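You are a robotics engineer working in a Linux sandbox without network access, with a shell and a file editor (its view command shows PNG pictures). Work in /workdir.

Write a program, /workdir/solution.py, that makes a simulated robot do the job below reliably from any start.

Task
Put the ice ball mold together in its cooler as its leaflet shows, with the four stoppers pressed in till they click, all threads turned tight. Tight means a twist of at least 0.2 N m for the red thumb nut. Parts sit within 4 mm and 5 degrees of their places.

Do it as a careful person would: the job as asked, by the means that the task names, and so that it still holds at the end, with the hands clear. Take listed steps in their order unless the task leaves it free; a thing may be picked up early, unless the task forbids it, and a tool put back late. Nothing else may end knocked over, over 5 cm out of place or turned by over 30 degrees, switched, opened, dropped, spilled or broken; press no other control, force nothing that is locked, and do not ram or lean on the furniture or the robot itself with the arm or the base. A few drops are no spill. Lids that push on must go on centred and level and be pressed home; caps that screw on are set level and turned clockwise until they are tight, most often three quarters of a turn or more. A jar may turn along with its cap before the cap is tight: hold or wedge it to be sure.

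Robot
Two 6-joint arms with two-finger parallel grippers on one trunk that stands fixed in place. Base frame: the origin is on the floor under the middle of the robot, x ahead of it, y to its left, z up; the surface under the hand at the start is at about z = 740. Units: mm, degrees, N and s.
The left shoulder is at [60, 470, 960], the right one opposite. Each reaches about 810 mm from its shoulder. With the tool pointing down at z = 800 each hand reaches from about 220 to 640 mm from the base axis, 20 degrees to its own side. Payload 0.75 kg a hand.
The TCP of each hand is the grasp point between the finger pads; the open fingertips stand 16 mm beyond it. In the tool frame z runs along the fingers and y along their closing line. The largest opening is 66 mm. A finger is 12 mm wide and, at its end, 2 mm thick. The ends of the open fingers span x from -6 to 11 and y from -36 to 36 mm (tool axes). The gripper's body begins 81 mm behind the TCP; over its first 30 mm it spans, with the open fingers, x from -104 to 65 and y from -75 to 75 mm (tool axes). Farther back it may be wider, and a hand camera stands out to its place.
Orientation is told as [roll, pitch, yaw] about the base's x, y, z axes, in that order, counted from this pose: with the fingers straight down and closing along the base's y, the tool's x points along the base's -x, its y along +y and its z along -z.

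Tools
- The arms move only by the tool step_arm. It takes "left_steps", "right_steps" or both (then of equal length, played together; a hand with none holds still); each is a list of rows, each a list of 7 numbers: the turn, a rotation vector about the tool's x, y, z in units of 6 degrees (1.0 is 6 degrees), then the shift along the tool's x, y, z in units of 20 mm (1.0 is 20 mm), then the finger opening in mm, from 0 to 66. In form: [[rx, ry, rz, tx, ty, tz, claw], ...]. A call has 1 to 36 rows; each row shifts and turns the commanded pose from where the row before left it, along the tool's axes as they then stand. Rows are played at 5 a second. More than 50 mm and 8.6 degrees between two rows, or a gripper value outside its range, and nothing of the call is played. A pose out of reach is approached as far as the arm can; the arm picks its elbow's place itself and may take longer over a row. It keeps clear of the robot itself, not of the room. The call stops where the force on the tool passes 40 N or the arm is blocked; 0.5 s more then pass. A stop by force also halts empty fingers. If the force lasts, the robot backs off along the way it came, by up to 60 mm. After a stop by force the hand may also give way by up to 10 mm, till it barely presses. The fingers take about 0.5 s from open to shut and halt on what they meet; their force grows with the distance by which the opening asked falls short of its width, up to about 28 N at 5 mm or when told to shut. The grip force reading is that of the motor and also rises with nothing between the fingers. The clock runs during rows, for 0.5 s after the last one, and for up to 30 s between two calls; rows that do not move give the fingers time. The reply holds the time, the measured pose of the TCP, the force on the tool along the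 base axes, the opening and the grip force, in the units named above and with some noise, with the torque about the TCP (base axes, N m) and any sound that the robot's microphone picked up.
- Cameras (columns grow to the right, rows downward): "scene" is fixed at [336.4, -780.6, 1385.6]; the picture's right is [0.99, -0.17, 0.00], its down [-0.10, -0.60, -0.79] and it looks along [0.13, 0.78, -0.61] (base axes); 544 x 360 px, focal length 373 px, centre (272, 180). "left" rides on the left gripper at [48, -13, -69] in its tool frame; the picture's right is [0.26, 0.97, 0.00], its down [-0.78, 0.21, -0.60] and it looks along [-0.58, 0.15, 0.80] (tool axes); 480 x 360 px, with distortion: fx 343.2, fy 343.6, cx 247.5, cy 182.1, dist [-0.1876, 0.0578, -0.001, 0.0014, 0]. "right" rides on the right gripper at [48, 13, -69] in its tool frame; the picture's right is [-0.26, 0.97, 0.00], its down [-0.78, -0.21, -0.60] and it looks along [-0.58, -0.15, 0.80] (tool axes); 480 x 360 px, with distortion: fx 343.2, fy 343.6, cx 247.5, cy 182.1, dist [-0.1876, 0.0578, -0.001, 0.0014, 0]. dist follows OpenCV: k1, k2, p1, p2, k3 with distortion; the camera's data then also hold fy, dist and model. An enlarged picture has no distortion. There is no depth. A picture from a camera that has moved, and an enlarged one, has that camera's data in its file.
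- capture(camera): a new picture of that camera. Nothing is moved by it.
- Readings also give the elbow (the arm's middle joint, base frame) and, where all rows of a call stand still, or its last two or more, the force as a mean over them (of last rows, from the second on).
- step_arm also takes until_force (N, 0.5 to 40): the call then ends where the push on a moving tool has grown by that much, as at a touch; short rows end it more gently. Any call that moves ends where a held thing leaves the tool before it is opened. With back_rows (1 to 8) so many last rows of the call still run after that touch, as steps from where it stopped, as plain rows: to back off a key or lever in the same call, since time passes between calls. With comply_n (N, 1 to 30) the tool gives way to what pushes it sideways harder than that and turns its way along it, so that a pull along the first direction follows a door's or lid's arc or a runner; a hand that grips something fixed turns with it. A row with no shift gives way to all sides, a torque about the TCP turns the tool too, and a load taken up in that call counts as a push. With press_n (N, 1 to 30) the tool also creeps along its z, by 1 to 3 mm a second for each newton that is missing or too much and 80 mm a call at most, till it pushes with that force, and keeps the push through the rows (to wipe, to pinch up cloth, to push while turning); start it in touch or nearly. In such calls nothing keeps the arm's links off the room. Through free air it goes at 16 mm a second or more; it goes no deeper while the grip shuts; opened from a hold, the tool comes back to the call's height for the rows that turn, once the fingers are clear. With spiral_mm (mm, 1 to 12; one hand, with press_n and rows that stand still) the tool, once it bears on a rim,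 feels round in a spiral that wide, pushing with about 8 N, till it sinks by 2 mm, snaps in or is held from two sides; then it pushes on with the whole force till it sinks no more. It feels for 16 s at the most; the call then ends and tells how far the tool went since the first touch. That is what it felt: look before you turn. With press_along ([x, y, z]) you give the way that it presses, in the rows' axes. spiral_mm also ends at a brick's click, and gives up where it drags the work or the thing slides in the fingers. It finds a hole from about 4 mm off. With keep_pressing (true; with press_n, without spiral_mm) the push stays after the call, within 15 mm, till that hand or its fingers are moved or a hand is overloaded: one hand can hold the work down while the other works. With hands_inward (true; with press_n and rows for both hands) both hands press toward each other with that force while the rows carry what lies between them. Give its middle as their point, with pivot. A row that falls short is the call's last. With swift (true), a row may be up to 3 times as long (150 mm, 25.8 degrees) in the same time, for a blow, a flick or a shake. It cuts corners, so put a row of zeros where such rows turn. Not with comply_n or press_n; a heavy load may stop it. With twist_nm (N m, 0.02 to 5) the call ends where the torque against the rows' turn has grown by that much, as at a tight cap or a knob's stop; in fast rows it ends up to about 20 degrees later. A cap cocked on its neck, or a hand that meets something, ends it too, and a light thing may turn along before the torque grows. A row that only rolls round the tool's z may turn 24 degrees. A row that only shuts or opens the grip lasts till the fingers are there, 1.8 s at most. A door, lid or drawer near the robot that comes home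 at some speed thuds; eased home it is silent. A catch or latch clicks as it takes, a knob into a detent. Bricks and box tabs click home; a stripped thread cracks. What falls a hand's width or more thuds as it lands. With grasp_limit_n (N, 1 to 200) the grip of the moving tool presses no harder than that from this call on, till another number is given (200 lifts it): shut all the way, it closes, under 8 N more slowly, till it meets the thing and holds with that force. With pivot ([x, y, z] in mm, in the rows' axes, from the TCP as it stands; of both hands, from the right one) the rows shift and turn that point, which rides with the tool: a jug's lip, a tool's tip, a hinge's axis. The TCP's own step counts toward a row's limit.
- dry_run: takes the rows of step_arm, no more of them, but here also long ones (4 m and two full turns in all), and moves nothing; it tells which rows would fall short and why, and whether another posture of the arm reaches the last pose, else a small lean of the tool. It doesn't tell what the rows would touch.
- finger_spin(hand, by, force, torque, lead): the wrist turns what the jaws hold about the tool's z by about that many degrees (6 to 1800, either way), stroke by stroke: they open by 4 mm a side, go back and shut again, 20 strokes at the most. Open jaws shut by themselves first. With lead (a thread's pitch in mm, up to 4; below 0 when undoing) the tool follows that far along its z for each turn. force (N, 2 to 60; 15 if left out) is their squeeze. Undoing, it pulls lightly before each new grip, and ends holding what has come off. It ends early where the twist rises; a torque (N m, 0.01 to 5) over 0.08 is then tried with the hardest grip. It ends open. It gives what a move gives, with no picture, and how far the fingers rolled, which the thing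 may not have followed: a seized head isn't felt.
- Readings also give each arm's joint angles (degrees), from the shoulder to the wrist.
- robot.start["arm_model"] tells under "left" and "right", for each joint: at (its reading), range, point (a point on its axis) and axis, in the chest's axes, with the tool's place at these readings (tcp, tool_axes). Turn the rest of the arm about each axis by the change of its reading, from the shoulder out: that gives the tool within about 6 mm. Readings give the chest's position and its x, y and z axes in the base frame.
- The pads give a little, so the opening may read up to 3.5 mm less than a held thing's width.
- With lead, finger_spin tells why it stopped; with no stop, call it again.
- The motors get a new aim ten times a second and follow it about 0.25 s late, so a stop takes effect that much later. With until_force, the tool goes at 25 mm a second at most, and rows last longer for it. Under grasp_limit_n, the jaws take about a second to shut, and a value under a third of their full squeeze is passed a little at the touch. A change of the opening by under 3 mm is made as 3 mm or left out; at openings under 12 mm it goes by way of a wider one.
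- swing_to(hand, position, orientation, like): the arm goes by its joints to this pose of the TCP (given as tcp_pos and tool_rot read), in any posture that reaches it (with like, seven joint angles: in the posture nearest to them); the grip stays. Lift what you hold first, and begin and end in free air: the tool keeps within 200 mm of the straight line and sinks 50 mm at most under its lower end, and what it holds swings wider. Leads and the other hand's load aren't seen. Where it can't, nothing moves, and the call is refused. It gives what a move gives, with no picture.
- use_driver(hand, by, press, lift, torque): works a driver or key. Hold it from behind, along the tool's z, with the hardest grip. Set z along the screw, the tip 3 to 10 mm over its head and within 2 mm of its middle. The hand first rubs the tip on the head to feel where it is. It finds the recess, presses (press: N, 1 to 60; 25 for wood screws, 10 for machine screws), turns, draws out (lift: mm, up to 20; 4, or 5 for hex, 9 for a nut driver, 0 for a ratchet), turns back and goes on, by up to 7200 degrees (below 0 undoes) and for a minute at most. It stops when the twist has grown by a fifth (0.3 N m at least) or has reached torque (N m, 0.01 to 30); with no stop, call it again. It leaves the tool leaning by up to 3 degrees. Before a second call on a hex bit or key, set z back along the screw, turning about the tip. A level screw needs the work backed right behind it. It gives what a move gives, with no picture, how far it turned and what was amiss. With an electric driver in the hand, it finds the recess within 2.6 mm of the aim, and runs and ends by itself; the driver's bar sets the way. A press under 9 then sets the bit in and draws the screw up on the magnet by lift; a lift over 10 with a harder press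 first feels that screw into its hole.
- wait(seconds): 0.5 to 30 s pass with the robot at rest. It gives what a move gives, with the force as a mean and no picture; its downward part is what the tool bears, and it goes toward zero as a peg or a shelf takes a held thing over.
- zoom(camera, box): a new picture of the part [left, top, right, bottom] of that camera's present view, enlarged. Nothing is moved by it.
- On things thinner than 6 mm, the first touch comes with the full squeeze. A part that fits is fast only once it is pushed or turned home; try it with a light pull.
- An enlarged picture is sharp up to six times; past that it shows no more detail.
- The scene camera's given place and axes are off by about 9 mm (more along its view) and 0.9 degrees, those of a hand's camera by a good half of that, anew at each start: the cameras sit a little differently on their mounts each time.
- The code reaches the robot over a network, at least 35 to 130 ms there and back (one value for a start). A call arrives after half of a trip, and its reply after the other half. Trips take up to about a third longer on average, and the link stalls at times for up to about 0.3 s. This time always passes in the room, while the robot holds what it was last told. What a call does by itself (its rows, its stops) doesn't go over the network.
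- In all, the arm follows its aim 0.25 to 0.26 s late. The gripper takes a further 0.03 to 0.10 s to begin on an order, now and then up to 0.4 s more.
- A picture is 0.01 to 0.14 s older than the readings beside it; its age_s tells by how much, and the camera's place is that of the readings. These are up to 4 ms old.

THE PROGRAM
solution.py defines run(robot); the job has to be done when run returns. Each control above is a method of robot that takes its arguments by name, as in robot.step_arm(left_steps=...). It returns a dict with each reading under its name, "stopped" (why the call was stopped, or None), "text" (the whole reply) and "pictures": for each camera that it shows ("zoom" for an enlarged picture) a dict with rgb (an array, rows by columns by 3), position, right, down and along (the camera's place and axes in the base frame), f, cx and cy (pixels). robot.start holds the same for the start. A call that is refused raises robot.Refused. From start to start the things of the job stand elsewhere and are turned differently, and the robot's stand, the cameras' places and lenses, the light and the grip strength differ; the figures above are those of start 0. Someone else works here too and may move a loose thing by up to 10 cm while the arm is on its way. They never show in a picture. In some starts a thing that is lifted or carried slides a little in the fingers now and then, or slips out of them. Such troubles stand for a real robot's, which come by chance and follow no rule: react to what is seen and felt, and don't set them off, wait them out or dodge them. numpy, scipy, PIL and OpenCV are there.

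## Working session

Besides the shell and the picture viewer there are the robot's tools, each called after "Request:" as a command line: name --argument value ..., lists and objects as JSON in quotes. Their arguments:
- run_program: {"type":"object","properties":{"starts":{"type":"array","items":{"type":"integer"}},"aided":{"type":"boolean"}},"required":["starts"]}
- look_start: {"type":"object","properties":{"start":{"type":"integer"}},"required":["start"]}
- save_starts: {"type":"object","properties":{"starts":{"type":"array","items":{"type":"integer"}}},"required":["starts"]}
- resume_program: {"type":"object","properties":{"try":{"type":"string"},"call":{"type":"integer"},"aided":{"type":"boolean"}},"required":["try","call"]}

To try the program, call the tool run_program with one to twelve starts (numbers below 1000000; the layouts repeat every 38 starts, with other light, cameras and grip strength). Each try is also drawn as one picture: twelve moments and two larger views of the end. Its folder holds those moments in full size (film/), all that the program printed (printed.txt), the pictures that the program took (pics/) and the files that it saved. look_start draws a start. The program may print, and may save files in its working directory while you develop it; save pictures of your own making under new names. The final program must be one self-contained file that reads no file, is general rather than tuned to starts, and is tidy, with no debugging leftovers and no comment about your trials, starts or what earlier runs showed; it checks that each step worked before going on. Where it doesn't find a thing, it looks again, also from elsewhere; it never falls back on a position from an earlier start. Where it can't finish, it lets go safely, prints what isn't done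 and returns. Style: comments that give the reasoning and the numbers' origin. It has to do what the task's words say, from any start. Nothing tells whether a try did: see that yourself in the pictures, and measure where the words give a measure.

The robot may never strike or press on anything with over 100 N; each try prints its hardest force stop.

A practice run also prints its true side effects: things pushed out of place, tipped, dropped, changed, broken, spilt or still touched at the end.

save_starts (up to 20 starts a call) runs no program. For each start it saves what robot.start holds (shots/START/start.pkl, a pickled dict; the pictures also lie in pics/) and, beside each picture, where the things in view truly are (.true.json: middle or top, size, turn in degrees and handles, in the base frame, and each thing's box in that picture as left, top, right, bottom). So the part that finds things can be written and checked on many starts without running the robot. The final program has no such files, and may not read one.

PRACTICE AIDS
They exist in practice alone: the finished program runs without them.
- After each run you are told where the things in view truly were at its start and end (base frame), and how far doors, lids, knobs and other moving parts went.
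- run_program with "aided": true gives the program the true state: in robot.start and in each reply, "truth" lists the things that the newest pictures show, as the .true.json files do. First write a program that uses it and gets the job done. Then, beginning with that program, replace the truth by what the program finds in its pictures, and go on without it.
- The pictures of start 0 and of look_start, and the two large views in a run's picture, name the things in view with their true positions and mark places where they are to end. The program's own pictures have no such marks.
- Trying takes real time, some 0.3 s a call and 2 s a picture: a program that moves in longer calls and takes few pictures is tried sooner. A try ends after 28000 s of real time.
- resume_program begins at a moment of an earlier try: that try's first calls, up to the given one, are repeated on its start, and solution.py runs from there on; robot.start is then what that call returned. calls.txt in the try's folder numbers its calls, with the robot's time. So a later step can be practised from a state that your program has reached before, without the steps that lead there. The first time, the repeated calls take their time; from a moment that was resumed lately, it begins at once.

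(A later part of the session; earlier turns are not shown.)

```bash
cd /workdir/dev && cat src/80_plan.py
```

```text
# ----------------------------------------------------------------------------
# Choosing a hand and a grip.
# ----------------------------------------------------------------------------

# The pads close on a point at `height` on the part's axis, `depth` behind the fingertips. The
# part is `width` thick there, and gives by up to `give` under the `force`, of which 200 means
# all there is. The hand may pitch about the closing line by up to `pitch`, and that line lies
# across the part's axis unless it is turned `endwise` by a right angle. A hand that comes
# `askew` by some angle turns a light part into line as it closes.
Grip = namedtuple("Grip", "height depth width opening pitch force give endwise askew", defaults=(200, 0, 0, 0))
GRIPS = {COOLER: Grip(40, 8, 12.6, 34, 45),     # by a wall
         PAN: Grip(19, 8, 11.2, 30, 40),        # by its tab
         CARRIER: Grip(26, 8, 13.2, 30, 35),    # by its post
         CUP: Grip(24, 4, 56, 63, 30, 12, 15),
         DOME: Grip(38.5, 4, 16, 28, 35),       # by its neck
         PLATE: Grip(17.5, 7, 11.4, 24, 40),    # by its tab
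         NUT: Grip(11, 5, 25.8, 36, 30),
         STOPPER: Grip(18, 4, 16, 24, 180, 200, 5),   # high enough to stay off its socket
         HOOD: Grip(112, 7, 31.4, 50, 35)}      # by its knob
# These serve only to lay a part down in a handier way.
SPARE_GRIPS = {CUP: [Grip(17, 4, 56, 65, 180, 12, 15)],
               DOME: [Grip(11, 4, 56, 65, 180, 12, 15)],
               NUT: [Grip(10.5, 4, 25.8, 36, 180)],
               STOPPER: [Grip(11.5, 3, 23, 32, 5, endwise=angle) for angle in (90, -90)]
               + [Grip(16, 3, 16, 26, 180, 200, 5, askew=angle) for angle in (22, -22)]}
COOLER_WALL = 78.7

# Where both hands reach into the cooler nearly upright, if the table comes that near.
WORKPLACE = np.array([345.0, 20.0])

# The arm takes the thing from the pose `start` to `goal`, with the tool at `hold` in its axes.
Plan = namedtuple("Plan", "cost arm thing grip hold start goal")


def hold_of(grip, pitch):
    """The tool's pose in a part's axes."""
    return (pose(UP * grip.height) @ rot_x(grip.endwise) @ rot_y(-pitch) @ FINGERS_DOWN
            @ pose((-PADS[0], 0, grip.depth - FINGERTIP)))


def approach_of(grip, hold):
    """The same before the fingers close."""
    return hold @ pose(PADS) @ rot_z(grip.askew) @ pose(-PADS)


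def backed(T, distance):
    return T @ pose((0, 0, -distance))


def crowding(room):
    """The cost of a clearance. As a last resort a fingertip may wedge in where 2 mm are lacking."""
    return 4 / min(room, 20) - 0.2 if room > 0.5 else 10 - 4 * room if room > -2 else np.inf


@lru_cache(maxsize=None)
def holds_of(kind, grip, pitch):
    """The holds with some pitch, each with the cost of how near the part itself comes to the hand."""
    fingers = np.vstack([finger_skin(grip.opening, side, grip.width) for side in (1, -1)])
    skin = np.vstack([fingers[fingers[:, 2] <= FINGERTIP - 25], *HAND_BODY])
    spins = range(0, kind.period, 15) if kind in (CARRIER, HOOD) else (0,)
    holds = [rot_z(spin) @ hold_of(grip, pitch) for spin in spins]
    return [(crowding(kind.shape.distance(apply(hold, skin)).min()), hold) for hold in holds]


def nearest_twin(kind, T, like):
    """Of the poses in which a kind looks as at T, the one that is turned most like another."""
    R = inv(T) @ like
    yaw = heading((R[0, 0] + R[1, 1], R[1, 0] - R[0, 1]))
    return T @ rot_z(yaw - wrap(yaw, kind.period) if kind.period else yaw)


class Planner:
    """Weighs grips by the strain on the arm and by the room that they leave."""

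    def __init__(self, world, arms):
        self.world, self.arms = world, arms

    def cheapest(self, arm, thing, grip, options, limit):
        """Takes (extra cost, tool poses, result) options; returns the best (cost, result)."""
        best = (limit, None)
        rated = [(extra + max(arm.strain(poses[0]), arm.strain(poses[-1])), poses, result)
                 for extra, poses, result in options if extra < limit]
        for cost, poses, result in sorted(rated, key=lambda one: one[0]):
            if cost >= best[0]:
                break
            for T in poses:
                skin = arm.skin(T, (grip.opening, grip.width - grip.give), False)
                room, lowest = self.world.room(skin, (thing,)), skin[skin[:, 2].argmin()]
                cost += np.inf if room < 0.5 and lowest[2] < self.world.ground(lowest) else crowding(room)
                if cost >= best[0]:
                    break
            else:
                best = (cost, result)
        return best

    @staticmethod
    def twins(kind, T, hold):
        """The poses that look like T and leave the hand above the part, each with a cost.

        Pads that don't close level would first push the part into the table.
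        """
        for twin in (T @ rot_z(yaw) for yaw in range(0, 360, kind.period or 15)):
            tool = twin @ hold
            if tool[2, 2] < -0.55:
                yield 30 * tool[2, 1] ** 2, tool, twin

    def best_pick(self, arm, thing, grip, hold, start, limit):
        """A grasp much like one that has failed costs more, so that another gets its turn."""
        options = [(cost + sum(3 * (norm(difference(T, U)) < 14) for U in self.world.failed_grasps),
                    [T, backed(T, 12), backed(T, 35), raised(T, 22)], twin)
                   for cost, T, twin in self.twins(thing.kind, start, approach_of(grip, hold))]
        return self.cheapest(arm, thing, grip, options, limit)

    def best_put(self, arm, thing, grip, hold, goals, entry, limit):
        options = [(extra + cost, [T, raised(T, entry + 15)], twin) for extra, goal in goals
                   for cost, T, twin in self.twins(thing.kind, goal, hold)]
        return self.cheapest(arm, thing, grip, options, limit)

    def transfer(self, thing, grip, goals, entry, best=None):
        """A better Plan, if there is one, that takes a thing to a goal from `entry` mm above it.

        `goals` holds a list of (cost, pose) for each arm.
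        """
        for arm in self.arms:
            def slant(pitch):
                leans = (0, 0) if grip.endwise else (lean_of(thing.pose), lean_of(goals[arm][0][1]))
                return sum((abs(pitch) - lean) ** 2 for lean in leans) / 40 ** 2 + abs(grip.askew) / 7

            holds = [(slant(pitch) + cost, hold) for pitch in range(-grip.pitch, grip.pitch + 1, 5)
                     if goals[arm] and slant(pitch) < 6.5 for cost, hold in holds_of(thing.kind, grip, pitch)]
            for cost, hold in sorted(holds, key=lambda one: one[0]):
                limit = (best.cost if best else 40) - cost
                if limit <= 0:
                    break
                pick_cost, start = self.best_pick(arm, thing, grip, hold, thing.pose, limit)
                put_cost, goal = self.best_put(arm, thing, grip, hold, goals[arm] * (start is not None),
                                               entry, limit - pick_cost)
                if goal is not None:
                    best = Plan(cost + pick_cost + put_cost, arm, thing, grip, hold, start, goal)
        return best

    def to_seat(self, things, seat):
        """The best Plan that brings one of some things straight to a seat, or None."""
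        best, goals = None, dict.fromkeys(self.arms, [(0, raised(seat.pose(), seat.stop / 2))])
        for thing in things:
            best = self.transfer(thing, GRIPS[seat.kind], goals, seat.rims[0], best)
        return best

    def free_spots(self, arm, thing):
        """Up to four handy poses for standing a thing clear of the cooler's lane, well apart, with costs."""
        world, kind, cooler = self.world, thing.kind, self.world.all(COOLER)[0].pose[:3, 3]
        # Small parts get room to lie any way round, and to roll a little.
        outer = kind.radius + (16 if kind in SMALL_PARTS else 3)
        rings = [kind.body.outline(radius)[0][::3] for radius in np.arange(outer, 4, -12)]
        ignored, options, spots = [thing] + world.all(*BOARDS), [], []
        for yaw in (0, 90) if kind.period else (0,):
            half_x, half_y, _ = apply(rot_z(yaw), rings[0]).max(axis=0)
            for x, y in product(np.arange(world.front + max(half_x, 60), world.rear, 10),
                                np.arange(world.right_end, world.left_end - half_y + 30, 10)):
                point = np.array([x, y, TABLE])
                cost = ((norm((point - SHOULDER[arm.hand])[:2]) - 450) / 90) ** 2 + norm(point - cooler) / 300
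                if cost < 5 and abs(y - cooler[1]) > COOLER.radius + half_y + 25:
                    options.append((cost, x, y, yaw))
        for cost, x, y, yaw in sorted(options):
            if len(spots) > 3 and cost + 1.5 > spots[3][0]:
                break
            T = pose((x, y, world.ground((x, y, TABLE))), UP * yaw)
            rivals = [one for one in spots if norm(difference(one[1], T)) < 45]
            bar = min([one[0] for one in rivals], default=np.inf)
            area = apply(T, np.vstack(rings))
            if cost + 1.5 < bar and (world.ground(area) == T[2, 3]).all():
                room = world.room_from_things(area + UP * 6, ignored, world.room(area + UP * 20, ignored))
                if room > 3 and cost + 30 / room < bar:
                    spots = [one for one in spots if norm(difference(one[1], T)) >= 45]
                    spots = sorted(spots + [(cost + 30 / room, T)], key=lambda one: one[0])
        return spots[:4]

    def resting_poses(self, arm, thing, spots, rest):
        """Poses with costs. A part on its side has to lie so that it can be taken slantwise from its top."""
        (tilt, height), grip = rest, GRIPS[thing.kind]
        if not tilt:
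            return spots
        poses = [(cost, raised(T, height) @ rot_z(way) @ rot_y(tilt) @ pose(-thing.shape.middle))
                 for cost, T in spots for way in range(0, 360, 30)]
        poses = [(cost + 2 * min(self.best_pick(arm, thing, grip, hold_of(grip, pitch), T, 10)[0]
                                 for pitch in (-50, 50)), T) for cost, T in poses]
        return sorted(poses, key=lambda one: one[0])[:4]

    def to_free_spot(self, things):
        """The best Plan that lays one of some things down where it is easy to take, or None."""
        kind, best = things[0].kind, None
        for rest in kind.rests:
            for thing in things:
                goals = {arm: self.resting_poses(arm, thing, self.free_spots(arm, thing), rest)
                         for arm in self.arms}
                for grip in [GRIPS[kind]] + SPARE_GRIPS.get(kind, []):
                    best = self.transfer(thing, grip, goals, 10, best)
            if best or kind is STOPPER:
                return best
        return None

    def put_aside(self, arm):
        """The best pose in which to lay down what a hand holds: on a free spot, or else where it was."""
        thing, plan = arm.load, arm.plan
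        spots = self.free_spots(arm, thing)
        goals = [goal for rest in thing.kind.rests for goal in self.resting_poses(arm, thing, spots, rest)]
        goal = self.best_put(arm, thing, plan.grip, inv(thing.pose), goals, 10, 60)[1]
        return plan.start @ plan.hold @ thing.pose if goal is None else goal

    def awkwardness(self, x, y):
        """A cost for working with the cooler's middle at a point, and the rods side by side along y."""
        def strain(arms, aside, height, leans):
            point = (x, y + aside, TABLE + height)
            return min(arm.strain(tool_pose(point, bearing(arm.hand, point), lean))
                       for arm in arms for lean in leans)

        # The right hand carries the hood above the rods, and the left one brings the nuts.
        # To turn a nut, one of them has to stand upright over it.
        right, left = self.arms
        cost = strain([right], 0, 265, (15, 32))
        for aside in (ROD_AT[0], -ROD_AT[0]):
            cost += strain([left], aside, 170, (0, 25)) + strain(self.arms, aside, 165, (0,))
        too_near_the_edge = max(self.world.front + COOLER.radius + 10 - x, 0)
        return cost + (too_near_the_edge / 12) ** 2 + (norm(WORKPLACE - (x, y)) / 100) ** 2

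    def way_between(self, things):
        """The cost of the best place that the cooler can slide to between some things, and the way there."""
        cooler = self.world.all(COOLER)[0]
        points = np.vstack([apply(thing.pose, thing.shape.point[::3]) for thing in things])
        (x0, y0, z), half = cooler.pose[:3, 3], COOLER.radius
        left, spans, best = points[:, 1] > y0, [], (np.inf, 0, y0)
        for x in np.arange(x0, min(self.world.front + half - 25, x0 - 1), -5):
            abreast = abs(points[:, 0] - x) < half + 10
            low = points[abreast & ~left, 1].max(initial=-300) + half
            high = points[abreast & left, 1].min(initial=300) - half
            margin = min(12, (high - low) / 2)
            if margin < 3:
                break
            spans.append((x, low + margin, high - margin))
            for y in np.linspace(*spans[-1][1:], int((high - low - 2 * margin) / 10) + 1):
                best = min(best, (self.awkwardness(x, y), len(spans), y))
        cost, count, y = best
        square = nearest_twin(COOLER, np.eye(4), cooler.pose)
        return cost, [pose((x, np.clip(y, low, high), z)) @ square for x, low, high in spans[:count]]

    def lane(self):
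        """The way for the cooler, and the parts that are worth clearing out of it first."""
        world = self.world
        parts = [thing for thing in world.known() if thing.kind in PARTS[1:]]
        cost, way = self.way_between(world.all(*BOARDS) + parts)
        free_cost, free_way = self.way_between(world.all(*BOARDS))
        obstacles = [thing for thing in parts if any(
            COOLER.body.radius_of(apply(inv(T) @ thing.pose, thing.shape.point[::3])).min() < COOLER.radius + 4
            for T in free_way)]
        return way, obstacles if cost > free_cost + 3 else []

    def slide(self, way):
        """The best Plan that takes the cooler by a wall and along that way, or None."""
        cooler, best = self.world.all(COOLER)[0], None
        options = []
        for wall, aside, flip, pitch in product(range(0, 360, 90), (0, -40, 40), (0, 180), range(-45, 46, 5)):
            hold = rot_z(wall) @ pose((aside, COOLER_WALL, 0)) @ rot_z(flip) @ hold_of(GRIPS[COOLER], pitch)
            T = cooler.pose @ hold
            # A pull that misses the middle would twist the wall in the fingers.
            lever = T[1, 3] - cooler.pose[1, 3]
            options.append(((pitch / 30) ** 2 + (lever / 45) ** 2,
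                            [T, backed(T, 35)] + [U @ hold for U in way[4::8] + way[-1:]], hold))
        for arm in self.arms:
            cost, hold = self.cheapest(arm, cooler, GRIPS[COOLER], options, best.cost if best else 40)
            if hold is not None:
                best = Plan(cost, arm, cooler, GRIPS[COOLER], hold, cooler.pose, way[-1])
        return best
```

```bash
cd /workdir/dev && cat src/85_handle.py
```

```text
# ----------------------------------------------------------------------------
# Taking and setting down.
# ----------------------------------------------------------------------------

# Somebody may move a thing by up to 10 cm. These (x, y, yaw) cover that for the cooler.
FAR_SHIFTS = [(x, y, yaw) for x, y in product(range(-90, 91, 30), repeat=2) for yaw in (-20, 0, 20)
              if np.hypot(x, y) < 115]


class Handler:
    """Picks and places under the eyes of both cameras."""

    def __init__(self, world, arms):
        self.world, self.arms = world, arms

    def confirm(self, arm, thing):
        """Looks at a thing; tells whether it is about where it was."""
        glance = arm.look(self.world.middle(thing), 3 * thing.shape.reach + 15)
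        return thing.seen or glance.recover(thing)

    def take(self, plan):
        """Closes a hand on a thing, checking on the way that nobody has moved it."""
        world, arm, thing, grip = self.world, plan.arm, plan.thing, plan.grip
        approach = approach_of(grip, plan.hold)

        def grasp():
            return nearest_twin(thing.kind, thing.pose, plan.start) @ approach

        def still_there():
            return self.confirm(arm, thing) and norm(difference(grasp(), plan.start @ approach)) < 12

        far = arm.pulled_in(backed(grasp(), 60 + thing.kind.radius))
        arm.opening = WIDE_OPEN
        arm.travel(far)
        there = still_there()
        if there:
            arm.opening = float(grip.opening)
            arm.glide(backed(grasp(), 22 + grip.depth), 12, rest=2)
            there = still_there()
            # From close by, too little of a large part's outline may show to be sure of it.
            if not thing.seen and thing.kind in LARGE_PARTS:
                arm.glide(far, 20, rest=2)
                there = still_there()
        if not there:
            thing.misses = 0 if thing.seen else 3
            raise Setback(f"the {thing} isn't where it was")
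        play = (grip.opening - grip.width) / 2
        arm.settle(backed(grasp(), 18 + grip.depth), min(play / 3, 1.2))
        for push in (0, 3, 6):
            arm.glide(grasp(), 5, push=push)
            if arm.pose[2, 3] < grasp()[2, 3] + 3:
                break
        else:
            world.failed_grasps.append(grasp())
            raise Setback(f"the fingers don't get down beside the {thing}")
        arm.settle(grasp(), 1.0, tries=2)
        arm.grip(0, grip.force)
        say('   took', thing, 'gap', arm.gap, difference(arm.pose, grasp()))
        if not -grip.give - 4.5 < arm.gap - grip.width < (-0.5 if grip.give else 2.5):
            world.failed_grasps.append(grasp())
            thing.misses, thing.may_have_tipped = 3, thing.kind is not COOLER
            raise Setback(f"the fingers didn't close on the {thing}")
        # The pads centre the part and square it along their closing line.
        ideal = inv(plan.hold)
        shift = carried(PADS - ideal[:3, 3]) @ difference(inv(arm.pose) @ grasp() @ ideal, ideal)
        local = nudged(ideal, carried(ideal[:3, 3] - PADS) @ (shift * (1, 0, 1, 0, 1, 0)))
        world.put(thing, local, SLIDE, holder=arm.hand)
        arm.load, arm.plan = thing, plan

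    def check_load(self, arm):
        """Measures anew how the part lies in the fingers."""
        if arm.gap > 5:
            self.world.shake([arm.load], SLIDE)
            self.confirm(arm, arm.load)
            say('   load', arm.load, arm.load.seen, 'gap', arm.gap, difference(arm.load.pose, inv(arm.plan.hold)))
            arm.play([], rest=1)
        if arm.gap < 5:
            raise Setback(f"the {arm.load} slipped out of the fingers")

    def lift(self, arm):
        """Raises a part straight out of its place, and above all that is round it in the cooler."""
        world, height = self.world, 22
        if world.covers(world.stack()[0], world.middle(arm.load)):
            top = max(thing.pose[2, 3] + thing.shape.height for thing in world.stack())
            height = max(height, top + 6 - apply(world.where(arm.load), arm.load.shape.point)[:, 2].min())
        arm.glide(arm.pulled_in(raised(arm.pose, height)), 6, rest=2)
        self.check_load(arm)

    def watch(self, arm):
        """Posts the idle hand at its own side of the cooler, to see what the load hides."""
        point = self.world.all(COOLER)[0].pose[:3, 3] + UP * 80
        T = next(arm.viewpoints(point, 400, slant=55, roll=0), None)
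        if T is None:
            arm.park()
        elif norm(difference(T, arm.pose)) > 30:
            arm.opening = WIDE_OPEN
            arm.travel(T)

    def compare(self, arm, thing, place):
        """Has both cameras look at a part and its place; tells whether one saw the part."""
        point = (self.world.middle(thing) + place) / 2
        width = 2.4 * thing.shape.reach + norm(self.world.middle(thing) - place) + 15
        seen = set()
        for one in (arm.other, arm):
            glance = one.look(point, width)
            if thing.holder and thing.misses and thing not in seen:
                glance.recover(thing)
            seen |= {other for other in self.world.things if other.seen}
            say('    ', one.hand, 'sees', thing.seen, sum(t.seen for t in self.world.stack()), '/', len(self.world.stack()))
        if not (seen - {thing}) & set(self.world.stack()) and arm.other.look().follow_stack(FAR_SHIFTS):
            raise Setback("the cooler has been moved")
        return thing in seen

    def insert(self, plan, seat):
        """Lowers the held part into a seat. Where it stands up on a rim, it lifts and aims anew."""
        world, arm, thing = self.world, plan.arm, plan.thing

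        def target(height):
            return raised(nearest_twin(thing.kind, seat.pose(), plan.goal) @ inv(thing.pose), height)

        arm.travel(arm.pulled_in(target(seat.rims[0] + 22)))
        self.watch(arm.other)
        self.check_load(arm)
        self.compare(arm, thing, seat.pose()[:3, 3])
        for rim, bottom in zip(seat.rims, [rim + 4 for rim in seat.rims[1:]] + [seat.stop]):
            for attempt in range(5):
                if world.room(arm.skin(target(seat.stop), [arm.gap], False), (thing,)) < -3:
                    raise Setback(f"the {thing} has shifted too far in the fingers")
                arm.glide(target(rim + 4))
                arm.settle(target(rim + 4), 1.2, thing.pose[:3, 3])
                world.shake([thing], SLIDE * (1 if attempt else 0.3))
                self.compare(arm, thing, seat.pose()[:3, 3])
                if arm.gap < 5:
                    raise Setback(f"the {thing} slipped out of the fingers")
                arm.settle(target(rim + 3), seat.play, thing.pose[:3, 3])
                say('   above', difference(world.where(thing), target(rim + 3) @ thing.pose))
                top, aside = self._corner_first(arm, target, rim) if seat.kind in SQUARE_PARTS else (rim - 3.5, 0 * UP)
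                if self._descend(arm, target, top, bottom, aside, seat.stop) < bottom + seat.drop:
                    break
                world.jostle()
                arm.glide(raised(arm.pose, 4))
            else:
                raise Setback(f"the {thing} doesn't go into its place")

    def _corner_first(self, arm, target, rim):
        """Dips one corner of a square part into the cooler, nudges it against both walls there,
        and levels it. That finds the opening from 4 mm off, where a level part has 1.3 mm.

        Returns the height that the part then has, and its shift toward that corner.
        """
        def dipped(corner, height, shift, tilt):
            T = target(height) @ arm.load.pose
            low = pose(arm.load.kind.radius * corner)
            return (T @ pose(shift * corner) @ low @ pose(rotvec=tilt * unit(np.cross(UP, corner)))
                    @ inv(arm.load.pose @ low))

        corner = min((np.array([x, y, 0.0]) for x, y in product((1, -1), repeat=2)),
                     key=lambda one: arm.strain(dipped(one, rim + 3, -2.5, 7)))
        arm.glide(dipped(corner, rim + 3, -2.5, 7), 5)
        arm.settle(dipped(corner, rim + 3, -2.5, 7), 1.0, arm.load.pose[:3, 3])
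        for shift, tilt in ((-2.5, 7), (2.8, 7), (2.3, 0)):
            arm.glide(dipped(corner, rim - 7.5, shift, tilt), 3)
            say('   corner', corner, difference(arm.pose, dipped(corner, rim - 7.5, shift, tilt)), (target(0) @ arm.load.pose)[:2, :3] @ corner)
        self.world.jostle(2)
        return rim - 11, (target(0) @ arm.load.pose)[:3, :3] @ corner * 1.8

    def _descend(self, arm, target, top, bottom, aside, stop):
        """Goes down in short steps, so that the soft arm never presses more than a few newtons.

        Returns the height that the part gets to.
        """
        for share in np.linspace(1, 0, int(max(top - bottom, 0) / 12) + 2):
            height = bottom + share * (top - bottom)
            T = pose(share * aside) @ target(height)
            for push in (0, 3, 6):
                arm.glide(T, 3, push=push)
                lag = arm.pose[2, 3] - T[2, 3]
                say('   down', round(height, 1), push, difference(self.world.where(arm.load), T @ arm.load.pose))
                if lag < (1.8 if height > stop else -1):
                    break
            if lag > 1.8:
                break
        return height + lag

    def set_down(self, arm, goal):
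        """Lays the held part on a free spot."""
        thing = arm.load
        arm.travel(arm.pulled_in(raised(goal @ inv(thing.pose), 25)))
        self.check_load(arm)
        T = goal @ inv(thing.pose)
        arm.glide(raised(T, 6), 6)
        arm.settle(raised(T, 6), 1.2)
        arm.glide(T, 3, push=2)
        self.let_go(arm)
        if not self.confirm(arm, thing):
            thing.misses, thing.may_have_tipped = 3, True

    def give_up_for_lost(self, arm):
        """Notes that a part has left the fingers; it will lie about straight below them."""
        world, thing = self.world, arm.load
        T = world.where(thing)
        T = raised(T, world.first_hit(T[:3, 3] + UP * 10, -UP)[2] - T[2, 3])
        world.put(thing, T, (15, 15, 10, 15, 15, 15))
        thing.shape, thing.misses, thing.may_have_tipped = thing.kind.shape, 3, True
        arm.load = None

    def let_go(self, arm, back=30):
        """Opens the fingers a little, and fully once they are drawn off far enough for that."""
        thing, arm.load = arm.load, None
        if thing:
            self.world.put(thing, self.world.where(thing), (2, 2, 2, 3, 3, 2))
            thing.shape = thing.kind.shape
        arm.grip(arm.plan.grip.opening if thing else max(arm.opening, min(arm.gap + 10, WIDE_OPEN)))
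        ways = [arm.pulled_in(raised(backed(arm.pose, back / 2), up)) for up in np.arange(back / 2, 90, 10)]
        arm.glide(next((T for T in ways if self.world.room(arm.skin(T, (arm.gap, WIDE_OPEN), False), ()) > 5),
                       ways[-1]))
        arm.grip(WIDE_OPEN)

    @staticmethod
    def back_off(arm):
        arm.glide(arm.pulled_in(raised(arm.pose, 25)), 12)
```

```bash
cd /workdir/dev && cat src/90_job.py; ./lg 38 265 | tail -50
```

```text
# ----------------------------------------------------------------------------
# The job, in the leaflet's order.
# ----------------------------------------------------------------------------


class Seat:
    """A part's place, counted from the part that it sits on.

    The part has to get past `rims`, so many mm above the place, where it may be `play` mm off
    to the side. The hand lowers it to `stop` mm above the place, but may let go of it `drop` mm
    before that, since it is past the rims by then.
    """

    def __init__(self, kind, under, offset, rims, play, drop=0.0, stop=0.0):
        self.kind, self.under, self.offset = kind, under, offset
        self.rims, self.play, self.drop, self.stop = rims, play, drop, stop
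        self.thing = None

    def pose(self):
        """Level, and with x along the rods."""
        return self.under.taken_pose() @ pose(self.offset)

    def miss(self, thing):
        """How far a part lies aside of the place, above it, and turned from it."""
        step = difference(nearest_twin(self.kind, thing.pose, self.pose()), self.pose())
        return np.array([norm(step[:2]), step[2], norm(step[3:])])

    def holds(self, thing):
        """Well within the task's 4 mm and 5 degrees. Nuts and stoppers get straight when fastened."""
        aside, above, turn = self.miss(thing)
        return aside < 2 + self.play and -5 < above < 2.5 + self.stop and turn < (8 if self.stop else 3.5)

    def taken_pose(self):
        T = self.thing.pose
        if self.under:
            T = nearest_twin(self.kind, T, self.pose())
        return pose(T[:3, 3], UP * heading(T[:, 0]))


def leaflet(cooler):
    """The seats in the order of the leaflet's steps, beginning with the cooler itself."""
    base = Seat(COOLER, None, None, [], 0)
    base.thing = cooler
    pan = Seat(PAN, base, (0, 0, 10), [46], 1.2, 12)
    carrier = Seat(CARRIER, base, (0, 0, 40), [16], 1.2, 5)
    cups = [Seat(CUP, carrier, (sx * MOLD_AT[0], sy * MOLD_AT[1], 1), [5], 0.5, 2.8)
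            for sx, sy in product((-1, 1), repeat=2)]
    domes = [Seat(DOME, cup, (0, 0, 29), [7], 0.5, 3.3) for cup in cups]
    plate = Seat(PLATE, carrier, (0, 0, 61), [21], 0.5, 5)
    nuts = [Seat(NUT, carrier, (s * ROD_AT[0], 0, 66.4), [15.6], 0.4, 3, stop=9) for s in (1, -1)]
    stoppers = [Seat(STOPPER, dome, (0, 0, 36), [9], 0.4, 2.5, stop=4) for dome in domes]
    hood = Seat(HOOD, base, (0, 0, 48), [82, 8], 0.6, 3, stop=3)
    return [base, pan, carrier, *cups, *domes, plate, *nuts, *stoppers, hood]


class Job:
    def __init__(self, robot):
        self.world = World()
        self.arms = [Arm(robot, self.world, hand) for hand in ("right", "left")]
        self.arms[0].other, self.arms[1].other = self.arms[::-1]
        self.seats, self.workplace = [], None
        self.survey = Survey(self.world, self.arms)
        self.planner = Planner(self.world, self.arms)
        self.handler = Handler(self.world, self.arms)
        self.fastener = Fastener(self.world, self.arms, self.handler)

    def look_round(self, _):
        world = self.world
        if not self.seats:
            self.survey.first_look()
            self.seats = leaflet(world.all(COOLER)[0])
        self.survey.find(PARTS, world.all(SOCKET)[2].pose[:3, 3])

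    def loose(self, kind):
        """The parts of a kind that are still to be seated, after a search for those that are lost."""
        world = self.world
        lost = world.missing(kind, UP)
        if lost:
            self.survey.find((kind,), (world.all(SOCKET)[2] if lost.pose is None else lost).pose[:3, 3])
        things = [thing for thing in world.all(kind) if not (thing.lost or thing.seated)]
        if not things:
            raise DeadEnd(f"no {kind} is to be found")
        return things

    def pick_up(self, plan):
        arm, cooler = plan.arm, self.seats[0].thing
        say('plan', plan.thing, arm.hand, round(plan.cost, 1), plan.thing.pose[:3, 3], round(lean_of(plan.thing.pose)), 'lean', round(180 - lean_of(plan.start @ plan.hold)), round(180 - lean_of(plan.goal @ plan.hold)), 'to', plan.goal[:3, 3], plan.grip.endwise)
        if min(SIDE[arm.hand] * (T[1, 3] - cooler.pose[1, 3]) for T in (plan.start, plan.goal)) < -70:
            arm.other.park()
        else:
            self.handler.watch(arm.other)
        self.handler.take(plan)
        self.handler.lift(arm)

    def move_aside(self, things, rival=None):
        """Lays one of these down where it is out of the way and easy to take, unless that is much
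        harder than a rival Plan. Tells whether it did."""
        plan = self.planner.to_free_spot(things)
        if not plan or (rival and plan.cost > rival.cost + 5):
            return False
        self.pick_up(plan)
        self.handler.set_down(plan.arm, plan.goal)
        return True

    def fetch_cooler(self, _):
        """Slides the cooler to where both hands reach into it."""
        world, (cooler,) = self.world, self.loose(COOLER)
        for _ in range(4):
            way, obstacles = self.planner.lane()
            obstacles = sorted(obstacles, key=lambda thing: thing.kind.radius)[:1]
            if not (obstacles and self.move_aside(obstacles)):
                break
        plan = way and self.planner.slide(way)
        if not plan:
            raise Setback("the cooler can't be brought nearer")
        arm = plan.arm
        arm.other.park()
        self.handler.take(plan)
        stations = [arm.pose] + [raised(T @ inv(cooler.pose), 0.5) for T in way]
        arm.play([world.joints_for(arm.hand, T) for A, B in zip(stations, stations[1:])
                  for T in between(A, B, 7)], rest=1)
        # Under the drag the soft arm stops about 10 mm short.
        arm.learn(stations[-1])
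        arm.glide(stations[-1])
        self.handler.let_go(arm, 50)
        arm.aim_known = False
        T = nearest_twin(COOLER, cooler.pose, rot_z(90))
        world.put(cooler, pose((*T[:2, 3], TABLE), UP * heading(T[:, 0])), (3, 3, 0.3, 0.1, 0.1, 2))
        arm.view(world.middle(cooler), 350)
        if not self.handler.confirm(arm, cooler):
            cooler.misses = 3
            raise Setback("the cooler hasn't come along")
        self.workplace = cooler.pose
        say('   cooler at', cooler.pose[:3, 3], heading(cooler.pose[:, 0]), 'front', world.front)

    def fill(self, seat):
        """Brings a part into a seat. One that lies awkwardly is first laid down in a better way."""
        world, handler, cooler = self.world, self.handler, self.seats[0].thing
        if world.stack() == [cooler] and (cooler.lost or norm(difference(cooler.pose, self.workplace)) > 12):
            self.fetch_cooler(None)
        for stage in range(4):
            things = self.loose(seat.kind)
            # What has fallen into the cooler would be in the way of the others.
            things = [thing for thing in things if world.covers(cooler, world.middle(thing))] or things
            if seat.holds(things[0]):
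                return self.book(seat, things[0])
            plan = self.planner.to_seat(things, seat)
            if stage == 3 or (plan and plan.cost < 12 + 15 * stage) or not self.move_aside(things, plan):
                break
        if not plan:
            for thing in things:
                thing.misses, thing.may_have_tipped = 3, True
            raise Setback(f"no hand can bring a {seat.kind} to its place")
        arm, thing = plan.arm, plan.thing
        self.pick_up(plan)
        handler.insert(plan, seat)
        handler.let_go(arm)
        world.jostle()
        world.shake([thing], (0, 0, seat.stop / 3, 0, 0, 0))
        if not (handler.compare(arm, thing, seat.pose()[:3, 3])
                or (arm.view(world.middle(thing), 170 + 1.8 * thing.shape.reach) and handler.confirm(arm, thing))):
            thing.misses, thing.may_have_tipped = 3, True
        say('   rests', thing.lost, seat.miss(thing))
        if thing.lost or not seat.holds(thing):
            raise Setback(f"the {thing} doesn't sit in its place")
        return self.book(seat, thing)

    def book(self, seat, thing):
        seat.thing, thing.seated, thing.covered = thing, True, seat.kind is PAN
        self.world.assume(thing, nearest_twin(thing.kind, seat.pose(), thing.pose),
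                          (0.8, 0.8, 99 if seat.stop else 0.3, 0.3, 0.3, 1), seat.under.thing)

    def free_hands(self):
        """After a setback: lays down what is still held, and opens the fingers clear of all things."""
        for arm in sorted(self.arms, key=lambda one: not one.load):
            if arm.load and arm.load.kind is not COOLER:
                arm.play([], rest=5)
                if arm.gap > 5:
                    self.handler.lift(arm)
                    self.handler.set_down(arm, self.planner.put_aside(arm))
                else:
                    self.handler.give_up_for_lost(arm)
            if arm.opening < WIDE_OPEN:
                self.handler.let_go(arm)

    def steps(self):
        """What there is to do: for each step its name, its method and what that takes."""
        yield "finding the parts", self.look_round, None
        yield "fetching the cooler", self.fetch_cooler, None
        nuts, stoppers = ([seat for seat in self.seats if seat.kind is kind] for kind in SMALL_PARTS)
        for seat in self.seats[1:]:
            yield f"setting a {seat.kind} in its place", self.fill, seat
            if seat in nuts:
                yield "running a thumb nut down", self.fastener.run_down, seat
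            if seat is nuts[-1]:
                yield "tightening the thumb nuts", self.fastener.tighten, nuts
            for one in stoppers if seat is stoppers[-1] else [seat] * (seat.kind is HOOD):
                yield f"pressing a {seat.kind} home", self.fastener.press, one

    def attempt(self, action, subject, tries=9):
        """Does a step, and after a setback frees the hands and begins it anew."""
        for count in range(tries):
            try:
                if count:
                    self.free_hands()
                return action(subject)
            except Setback as trouble:
                say("SETBACK", trouble)
                if count == tries - 1 or isinstance(trouble, DeadEnd):
                    raise


def run(robot):
    job = Job(robot)
    for name, action, subject in job.steps():
        try:
            job.attempt(action, subject)
        except Setback as trouble:
            print(f"Not done: {name}, and the steps after it: {trouble}.")
            break
    else:
        print("The mold is together and the hood is on the cooler.")
    for arm in job.arms:
        with suppress(Setback):
            job.attempt(lambda one: job.free_hands() or one.park(), arm, tries=3)
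 850 1205    wrench [0.1  0.01 0.18 0.35 0.38 0.37]
 866 1228    wrench [0.14 0.07 0.47 0.33 0.17 0.25]
 868 1231 == checkpoint 868 18 setting a stopper in its place
 868 1231 plan stopper left 2.4 [589.34 222.49 750.23] 0 lean 20 20 to [423.39 -31.63 848.01] 0
 876 1245    took stopper gap 14.1 [ 0.01  0.57  0.31  0.03 -0.18 -0.09]
 899 1266    rests False [0.25 1.45 0.41]
 899 1266 == checkpoint 899 19 setting a stopper in its place
 899 1266 plan stopper left 8.1 [571.97 417.09 747.95] 89 lean 1 0 to [405.54 166.43 756.  ] 90
 906 1282    took stopper gap 21.3 [-0.45 -0.08  1.01 -0.06 -0.28 -0.15]
 918 1298 plan stopper left 7.3 [404.61 166.32 755.78] 90 lean 40 50 to [355.56 -29.63 847.95] 0
 927 1310    took stopper gap 14.1 [-0.11 -0.62  0.53  0.06  0.02 -0.03]
 956 1341    follow 200 200 [0. 0. 0. 0. 0. 0.]
 957 1341    rests False [0.41 1.46 0.18]
 957 1341 == checkpoint 957 20 setting a stopper in its place
 957 1341 plan stopper left 9.1 [561.61 316.33 756.21] 90 lean 10 0 to [405.54 166.43 756.  ] 90
 967 1360    took stopper gap 20.9 [ 1.56 -0.35  0.18  0.28 -0.01 -0.07]
 979 1374 plan stopper left 7.3 [407.88 165.03 755.81] 90 lean 40 50 to [427.06  35.2  848.01] 0
 989 1388    took stopper gap 14.1 [-0.4   0.27 -0.59  0.03  0.06  0.02]
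1014 1413    rests False [0.28 1.47 0.05]
1014 1413 == checkpoint 1014 21 setting a stopper in its place
1014 1413 plan stopper left 14.9 [614.02 284.91 756.32] 90 lean 5 5 to [405.54 166.43 756.  ] 0
1024 1432    took stopper gap 16.3 [-0.91  0.95 -1.4   0.09  0.17  0.04]
1024 1432 SETBACK the fingers didn't close on the stopper
1033 1448    locate stopper [603.21 275.31 753.5 ] (array([608.61, 276.76, 755.96]), 90)
1033 1448 plan stopper left 14.0 [614.29 286.75 755.95] 90 lean 10 10 to [405.54 166.43 756.  ] 0
1042 1467    took stopper gap 16.3 [ 1.21  0.12  1.25 -0.04 -0.42  0.09]
1042 1467 SETBACK the fingers didn't close on the stopper
1051 1483 plan stopper left 14.4 [614.42 286.54 756.21] 90 lean 5 5 to [405.54 166.43 756.  ] 0
1059 1494    took stopper gap 16.5 [ 0.22 -0.69 -1.03 -0.21 -0.4  -0.19]
1059 1494 SETBACK the fingers didn't close on the stopper
1068 1509 plan stopper left 15.0 [614.85 286.15 755.93] 90 lean 13 0 to [405.54 166.43 756.  ] 0
1077 1523    took stopper gap 16.5 [-0.69 -0.22  0.03  0.07  0.04  0.03]
1077 1523 SETBACK the fingers didn't close on the stopper
1086 1538 plan stopper left 15.3 [614.98 285.97 756.08] 90 lean 13 0 to [405.54 166.43 756.  ] 0
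1094 1549    took stopper gap 16.5 [ 1.6  -1.11  1.65 -0.13 -0.27 -0.12]
1094 1549 SETBACK the fingers didn't close on the stopper
1103 1564    locate stopper [606.21 270.56 753.5 ] (array([610.98, 274.15, 756.38]), 90)
1103 1564 plan stopper left 16.3 [617.06 283.91 756.36] 90 lean 10 10 to [405.54 166.43 756.  ] 0
1111 1579    took stopper gap 16.5 [ 0.51  0.36  0.7  -0.06 -0.05 -0.1 ]
1111 1579 SETBACK the fingers didn't close on the stopper
1120 1595 plan stopper left 16.9 [617.19 284.03 756.07] 90 lean 10 10 to [405.54 166.43 756.  ] 0
1130 1612    took stopper gap 16.5 [-0.32  0.31  0.02  0.02  0.19  0.15]
1130 1612 SETBACK the fingers didn't close on the stopper
1139 1628 plan stopper left 17.3 [617.26 283.87 755.82] 90 lean 10 10 to [405.54 166.43 756.  ] 0
1147 1639    took stopper gap 16.5 [-0.99  0.74 -1.31  0.01  0.28  0.32]
1147 1639 SETBACK the fingers didn't close on the stopper
1156 1654 plan stopper left 19.9 [617.11 283.97 755.82] 90 lean 10 10 to [405.54 166.43 756.  ] 0
1164 1668    took stopper gap 16.5 [ 0.44 -0.16 -1.62 -0.07  0.29  0.33]
1164 1668 SETBACK the fingers didn't close on the stopper
1164 1668 cpu 111.325089233 real 3643.6744906902313
```

```bash
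cd /workdir/dev && cat src/60_arm.py
```

```text
# ----------------------------------------------------------------------------
# Moving. Poses are true ones; the world's model turns them into joint readings.
# ----------------------------------------------------------------------------

# The soft joints sag by so many degrees for each N m of weight, and friction holds them until
# the aim leads by a dead band that grows with the weight.
SAG = np.array([0, 0.16, 0.12, 0.3, 0.3, 0])
DEAD_BAND = np.array([0.22, 0.2, 0.15, 0.1, 0.12, 0.2])
DEAD_BAND_PER_NM = 0.08

# From the shoulder to the wrist, with the elbow still bent by about 20 degrees.
LONGEST_REACH = 597.0


class Setback(Exception):
    """A step went wrong in a way that a new look and another attempt may mend."""


class DeadEnd(Setback):
    """A setback that another attempt won't mend."""


def read_joints(reply, hand):
    """Joint angles finer than their 0.1 degree readings, by weighing in the TCP's reading."""
    s = -SIDE[hand]
    q = np.delete(reply[hand + "_joint angles"], 2) * (s, 1, 1, s, 1, s)
    turn = Rotation.from_euler("xyz", reply[hand + "_tool_rot"], degrees=True).as_rotvec() / RAD
    T, J = forward(hand, q)
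    miss = difference(pose(reply[hand + "_tcp_pos"], turn) @ FINGERS_DOWN, T)
    weighted = J.T / np.repeat([0.1, 0.05], 3) ** 2
    return q + np.linalg.solve(weighted @ J + np.eye(6) / 0.03 ** 2, weighted @ miss)


def between(A, B, stride):
    """Poses on the straight way from A (left out) to B, at most `stride` mm or 6 degrees apart."""
    step = difference(B, A)
    count = int(max(norm(step[:3]) / stride, norm(step[3:]) / 6)) + 1
    return [nudged(A, step * (k + 1) / count) for k in range(count)]


class Arm:
    """One arm with its gripper and camera."""

    def __init__(self, robot, world, hand):
        self.robot, self.world, self.hand = robot, world, hand
        self.lens = {key: robot.start["pictures"][hand][key] for key in ("f", "cx", "cy", "dist")}
        self.opening, self.bias, self.heard = WIDE_OPEN, np.zeros(6), []
        self.other = self.load = self.plan = None
        self._read(robot.start)
        self._guess_aim()
        self.wanted = self.joints

    @property
    def pose(self):
        return self.world.tool(self.hand)

    @property
    def joints(self):
        return self.world.joints[self.hand]

    @property
    def gap(self):
        return self.world.gap[self.hand]

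    @property
    def twist(self):
        """The N m that act against a clockwise turn of the hand."""
        return -forward(self.hand, self.joints)[0][:3, 2] @ self.reply[self.hand + "_ft_torque"]

    # -- talking to the robot

    def _read(self, reply):
        self.reply = reply
        if reply.get("heard"):
            self.heard.append(reply["heard"])
        for hand in SIDE:
            self.world.note(hand, read_joints(reply, hand))
            self.world.gap[hand] = reply[hand + "_finger_gap"]
        if self.load and self.plan.grip.give:
            # A soft part goes on giving for some seconds. The pads themselves give by 1.3 mm.
            share = np.clip((self.gap + 1.3) / self.plan.grip.width, 0.6, 1)
            self.load.shape = squashed(self.load.kind, round(share, 2))

    def _aim_for(self, q, motion=0.0, push=0.0):
        """The pose to command so that the joints, moving that way, come to rest at q while the
        fingertips push down with so many newtons."""
        T, J = forward(self.hand, q)
        pushing = 1e-3 * push * (carried(FINGERTIP * T[:3, 2]) @ J)[2] / RAD
        torques = weight_torques(q, T, J) + pushing
        friction = (DEAD_BAND + DEAD_BAND_PER_NM * abs(torques)) * np.tanh((motion - SAG * pushing) / 0.1)
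        return forward(self.hand, q - SAG * torques + friction + self.bias)[0]

    def _guess_aim(self):
        """Rows count from the commanded pose, which isn't told after the robot has changed it."""
        self.aim, self.aim_known = self._aim_for(self.joints), False

    def _fix_aim(self, q):
        """Only swing_to sets the commanded pose outright. For use in free air."""
        self.bias = np.zeros(6)
        aim = self._aim_for(q)
        turn = Rotation.from_matrix((aim @ inv(FINGERS_DOWN))[:3, :3]).as_euler("xyz", degrees=True)
        try:
            self._read(self.robot.swing_to(hand=self.hand, position=aim[:3, 3].tolist(),
                                           orientation=turn.tolist(),
                                           like=list(self.reply[self.hand + "_joint angles"])))
            self.aim, self.aim_known = aim, not self.reply["stopped"]
        except self.robot.Refused:
            pass

    def play(self, path, rest=0, push=0.0, **options):
        """Moves through a list of joint readings, then holds still for `rest` rows."""
        rows = []
        for k, (before, q) in enumerate(zip([self.joints] + path, path)):
            aim = self._aim_for(q, q - before, push * (k + 1) / len(path))
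            step = difference(aim, self.aim)
            for T in [aim] if norm(step[:3]) < 48 and norm(step[3:]) < 8.4 else between(self.aim, aim, 40):
                row = inv(self.aim) @ T
                rows.append(np.r_[rotvec_of(row) / 6, row[:3, 3] / 20, self.opening].tolist())
                self.aim, self.wanted = T, q
        self._send(rows + [[0, 0, 0, 0, 0, 0, self.opening]] * rest, **options)
        # The robot also shifts the commanded pose, without a word, when a strained grip opens.
        if path and rest and not push:
            miss = difference(forward(self.hand, self.joints - self.bias)[0], forward(self.hand, path[-1])[0])
            self.aim_known &= norm(miss[:3]) < 10 and norm(miss[3:]) < 1.4

    def _send(self, rows, **options):
        for first in range(0, len(rows), 36):
            self._read(self.robot.step_arm(**{self.hand + "_steps": rows[first:first + 36]}, **options))
            if self.reply["stopped"]:
                self._guess_aim()
                raise Setback(f"the {self.hand} arm stopped: {self.reply['stopped']}")

    def roll(self, angle):
        """Turns the last joint alone, by the 24 degrees to the row that it may."""
        count = int(np.ceil(abs(angle) / 24))
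        self.aim = self.aim @ rot_z(angle)
        self._send([[0, 0, angle / count / 6, 0, 0, 0, self.opening]] * count)

    def grip(self, opening, force=200):
        self.opening = float(opening)
        self.play([], rest=3 if force == 200 else 6, grasp_limit_n=force)

    def picture(self, at=None, width=None):
        """A picture without distortion, enlarged to about `width` mm round a point if given."""
        size = np.array([480.0, 360.0])
        low, part = np.zeros(2), 1.0
        if at is not None:
            point = apply(inv(self.world.camera_model(self.hand)[0]), at)
            ray = np.clip(point[:2] / max(point[2], 1), -1, 1)
            k1, k2 = self.lens["dist"][:2]
            pixel = (self.lens["f"] * ray * (1 + k1 * (ray @ ray) + k2 * (ray @ ray) ** 2)
                     + (self.lens["cx"], self.lens["cy"]))
            part = np.clip(self.lens["f"] * width / norm(point) / size[1], 1 / 6, 1)
            low = np.clip(pixel - part * size / 2, 0, (1 - part) * size)
        reply = self.robot.zoom(camera=self.hand, box=np.r_[low, low + part * size].round(1).tolist())
        return reply["pictures"]["zoom"]

    def look(self, at=None, width=None):
        glance = Glance(self.world, self.hand, self.picture(at, width))
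        glance.track_all()
        return glance

    # -- what the arm can do

    def stretch(self, T):
        """The distance from the shoulder to the wrist at a tool pose."""
        return norm(wrist_of(self.hand, T) - self.world.errors[self.hand][0, :3])

    def strain(self, T):
        """A cost that is small well inside the joints' ranges, and infinite outside."""
        stretch = self.stretch(T)
        if stretch > LONGEST_REACH:
            return np.inf
        q = inverse(self.hand, T) - self.world.errors[self.hand][1]
        # With the wrist nearly straight, its two roll joints would whirl.
        if (q < JOINT_LOW + 3).any() or (q > JOINT_HIGH - 3).any() or q[4] < 15 or abs(q[3]) > 85:
            return np.inf
        return (max(stretch - 560, 0) ** 2 / 25 ** 2 + (q[3] / 45) ** 2
                + max(35 - q[4], 0) ** 2 / 12 ** 2 + max(abs(q[5]) - 150, 0) ** 2 / 15 ** 2)

    def pulled_in(self, T):
        """The pose, drawn level toward the shoulder as far as it takes to reach it."""
        inward = pose(-3 * unit(wrist_of(self.hand, T) * (1, 1, 0)))
        for _ in range(100):
            if self.stretch(T) <= LONGEST_REACH:
                break
            T = inward @ T
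        return T

    def skin(self, T, gaps, loaded):
        """Points on the hand, and on its load, at a tool pose and with any of some gaps."""
        skins = [finger_skin(round(max(gaps)), side, round(min(gaps))) for side in (1, -1)] + list(HAND_BODY)
        if loaded and self.load:
            skins.append(apply(self.load.pose, self.load.shape.point[::7]))
        return apply(T, np.vstack(skins))

    def room(self, T):
        """The clearance of the hand and its load at a tool pose, up to 20 mm."""
        points = self.skin(T, [self.gap] if self.load else [self.gap, self.opening], True)
        return min(self.world.room(points, (self.load,)), self.world.room_from_hand(points, self.other.hand))

    # -- going places

    def glide(self, T, stride=8.0, rest=1, push=0.0):
        """Goes straight to a pose, `stride` mm to the row."""
        self.play([self.world.joints_for(self.hand, U) for U in between(self.pose, T, stride)], rest, push)

    def learn(self, T):
        """Takes what is missing to this pose for lasting: all of a large miss, less of a small one."""
        miss = self.world.joints_for(self.hand, T) - self.joints
        self.bias = np.clip(self.bias + 0.8 * miss - 0.45 * np.clip(miss, -0.3, 0.3), -4, 4)

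    def settle(self, T, within=0.6, point=(0, 0, FINGERTIP), tries=8):
        """Corrects until a point of the tool is that near its place sideways.

        Each move scatters by about half a millimetre, so the last tenths take a few tries.
        """
        if norm(difference(T, self.world.tool_model(self.hand, self.wanted)[0])) > 3:
            self.glide(T, 5)
        bias = self.bias
        for k in range(tries + 1):
            miss = apply(self.pose, point) - apply(T, point)
            miss = max(norm(miss[:2]), abs(miss[2]) / 2.5, norm(difference(self.pose, T)[3:]))
            if miss < within * (1 + k / tries):
                return
            if k < tries:
                self.learn(T)
                self.glide(T, rest=0)
        # Something is in the way, and what was learnt against it would make the arm jump later.
        self.bias = bias
        say('   unsettled', miss)
        if miss > 3 + within:
            raise Setback(f"the {self.hand} hand doesn't get to its place")

    def _way(self, start, goal, height):
        """Joint readings that lead up to a height, across by the joints, and down to the goal."""
        up, down = ([self.world.joints_for(self.hand, self.pulled_in(U))
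                     for U in [T] + between(T, raised(T, max(height - T[2, 3], 0)), 18)]
                    for T in (start, goal))
        swing = down[-1] - up[-1]
        speeds = np.abs([forward(self.hand, q)[1] @ swing for q in (up[-1], down[-1])]).max(axis=0)
        count = int(max(norm(speeds[:3]) / 26, norm(speeds[3:]) / 7)) + 1
        return up[1:] + [up[-1] + swing * k / count for k in range(1, count)] + down[::-1]

    def _best_way(self, goal):
        """The lowest way that is clear, so that nothing could fall far, and the room that it has to spare."""
        start = self.pose
        ends = [(start[:3, 3], self.room(start)), (goal[:3, 3], max(self.room(goal), 2))]
        best = (-np.inf, None)
        for rise in (0, 15, 30, 50, 75, 100, 130, 165, 200, 250):
            path = self._way(start, goal, min(start[2, 3], goal[2, 3]) + rise)
            spare = np.inf
            for q in path:
                T = self.world.tool_model(self.hand, q)[0]
                needed = min([14] + [room - 1 + 0.1 * norm(T[:2, 3] - end[:2]) for end, room in ends])
                spare = min(spare, self.room(T) - needed)
                if spare < best[0]:
                    break
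            best = max(best, (spare, path), key=lambda one: one[0])
            if spare >= 0:
                break
        return best

    def travel(self, goal, ask_for_room=True):
        """Goes to a pose round all that is in the way. If need be, the other hand withdraws first."""
        spare, path = self._best_way(goal)
        if spare < -3 and ask_for_room and not self.other.load:
            self.other.park()
            spare, path = self._best_way(goal)
        if spare < -9:
            raise Setback(f"the {self.hand} arm finds no clear way")
        for k, q in enumerate([] if self.aim_known else path):
            if self.room(self.world.tool_model(self.hand, q)[0]) > 12:
                self.play(path[:k + 1])
                self._fix_aim(q)
                path = path[k:]
                break
        self.play(path, rest=2)
        if not self.aim_known and min(self.room(self.pose), self.room(goal)) > 8:
            self._fix_aim(path[-1])

    def park(self):
        """Waits out of the other arm's way, high over its own end of the table."""
        T = tool_pose((330, 480 * SIDE[self.hand], TABLE + 280), 0)
        if norm(self.pose[:3, 3] - T[:3, 3]) > 60:
            self.travel(T, ask_for_room=False)

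    def give_way(self, point):
        if norm((self.pose[:3, 3] - point)[:2]) < 400:
            self.park()

    def viewpoints(self, target, distance, slant=20, roll=None):
        """Poses, best first, that show a point above the fingers, `slant` degrees from overhead."""
        roll = self.joints[5] if roll is None else roll
        ahead = self.world.mount(self.hand) @ rot_x(14)
        options = []
        for lean, turn in product(range(-30, 51, 10), range(-160, 161, 20)):
            T = tool_pose((0, 0, 0), bearing(self.hand, target), lean, turn)
            T[:3, 3] = target - apply(T @ ahead, UP * distance)
            cost = (self.strain(T) + ((180 - lean_of(T @ ahead) - slant) / 12) ** 2
                    + ((turn - roll) / 60) ** 2)
            options.append((cost, T))
        for cost, T in sorted(options, key=lambda one: one[0]):
            if cost < np.inf and self.room(T) > 18:
                yield T

    def view(self, target, distance, slant=20, roll=None):
        """Brings the camera to bear on a point; tells whether it could."""
        T = next(self.viewpoints(np.asarray(target, float), distance, slant, roll), None)
        if T is not None:
            self.travel(T)
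        return T is not None
```

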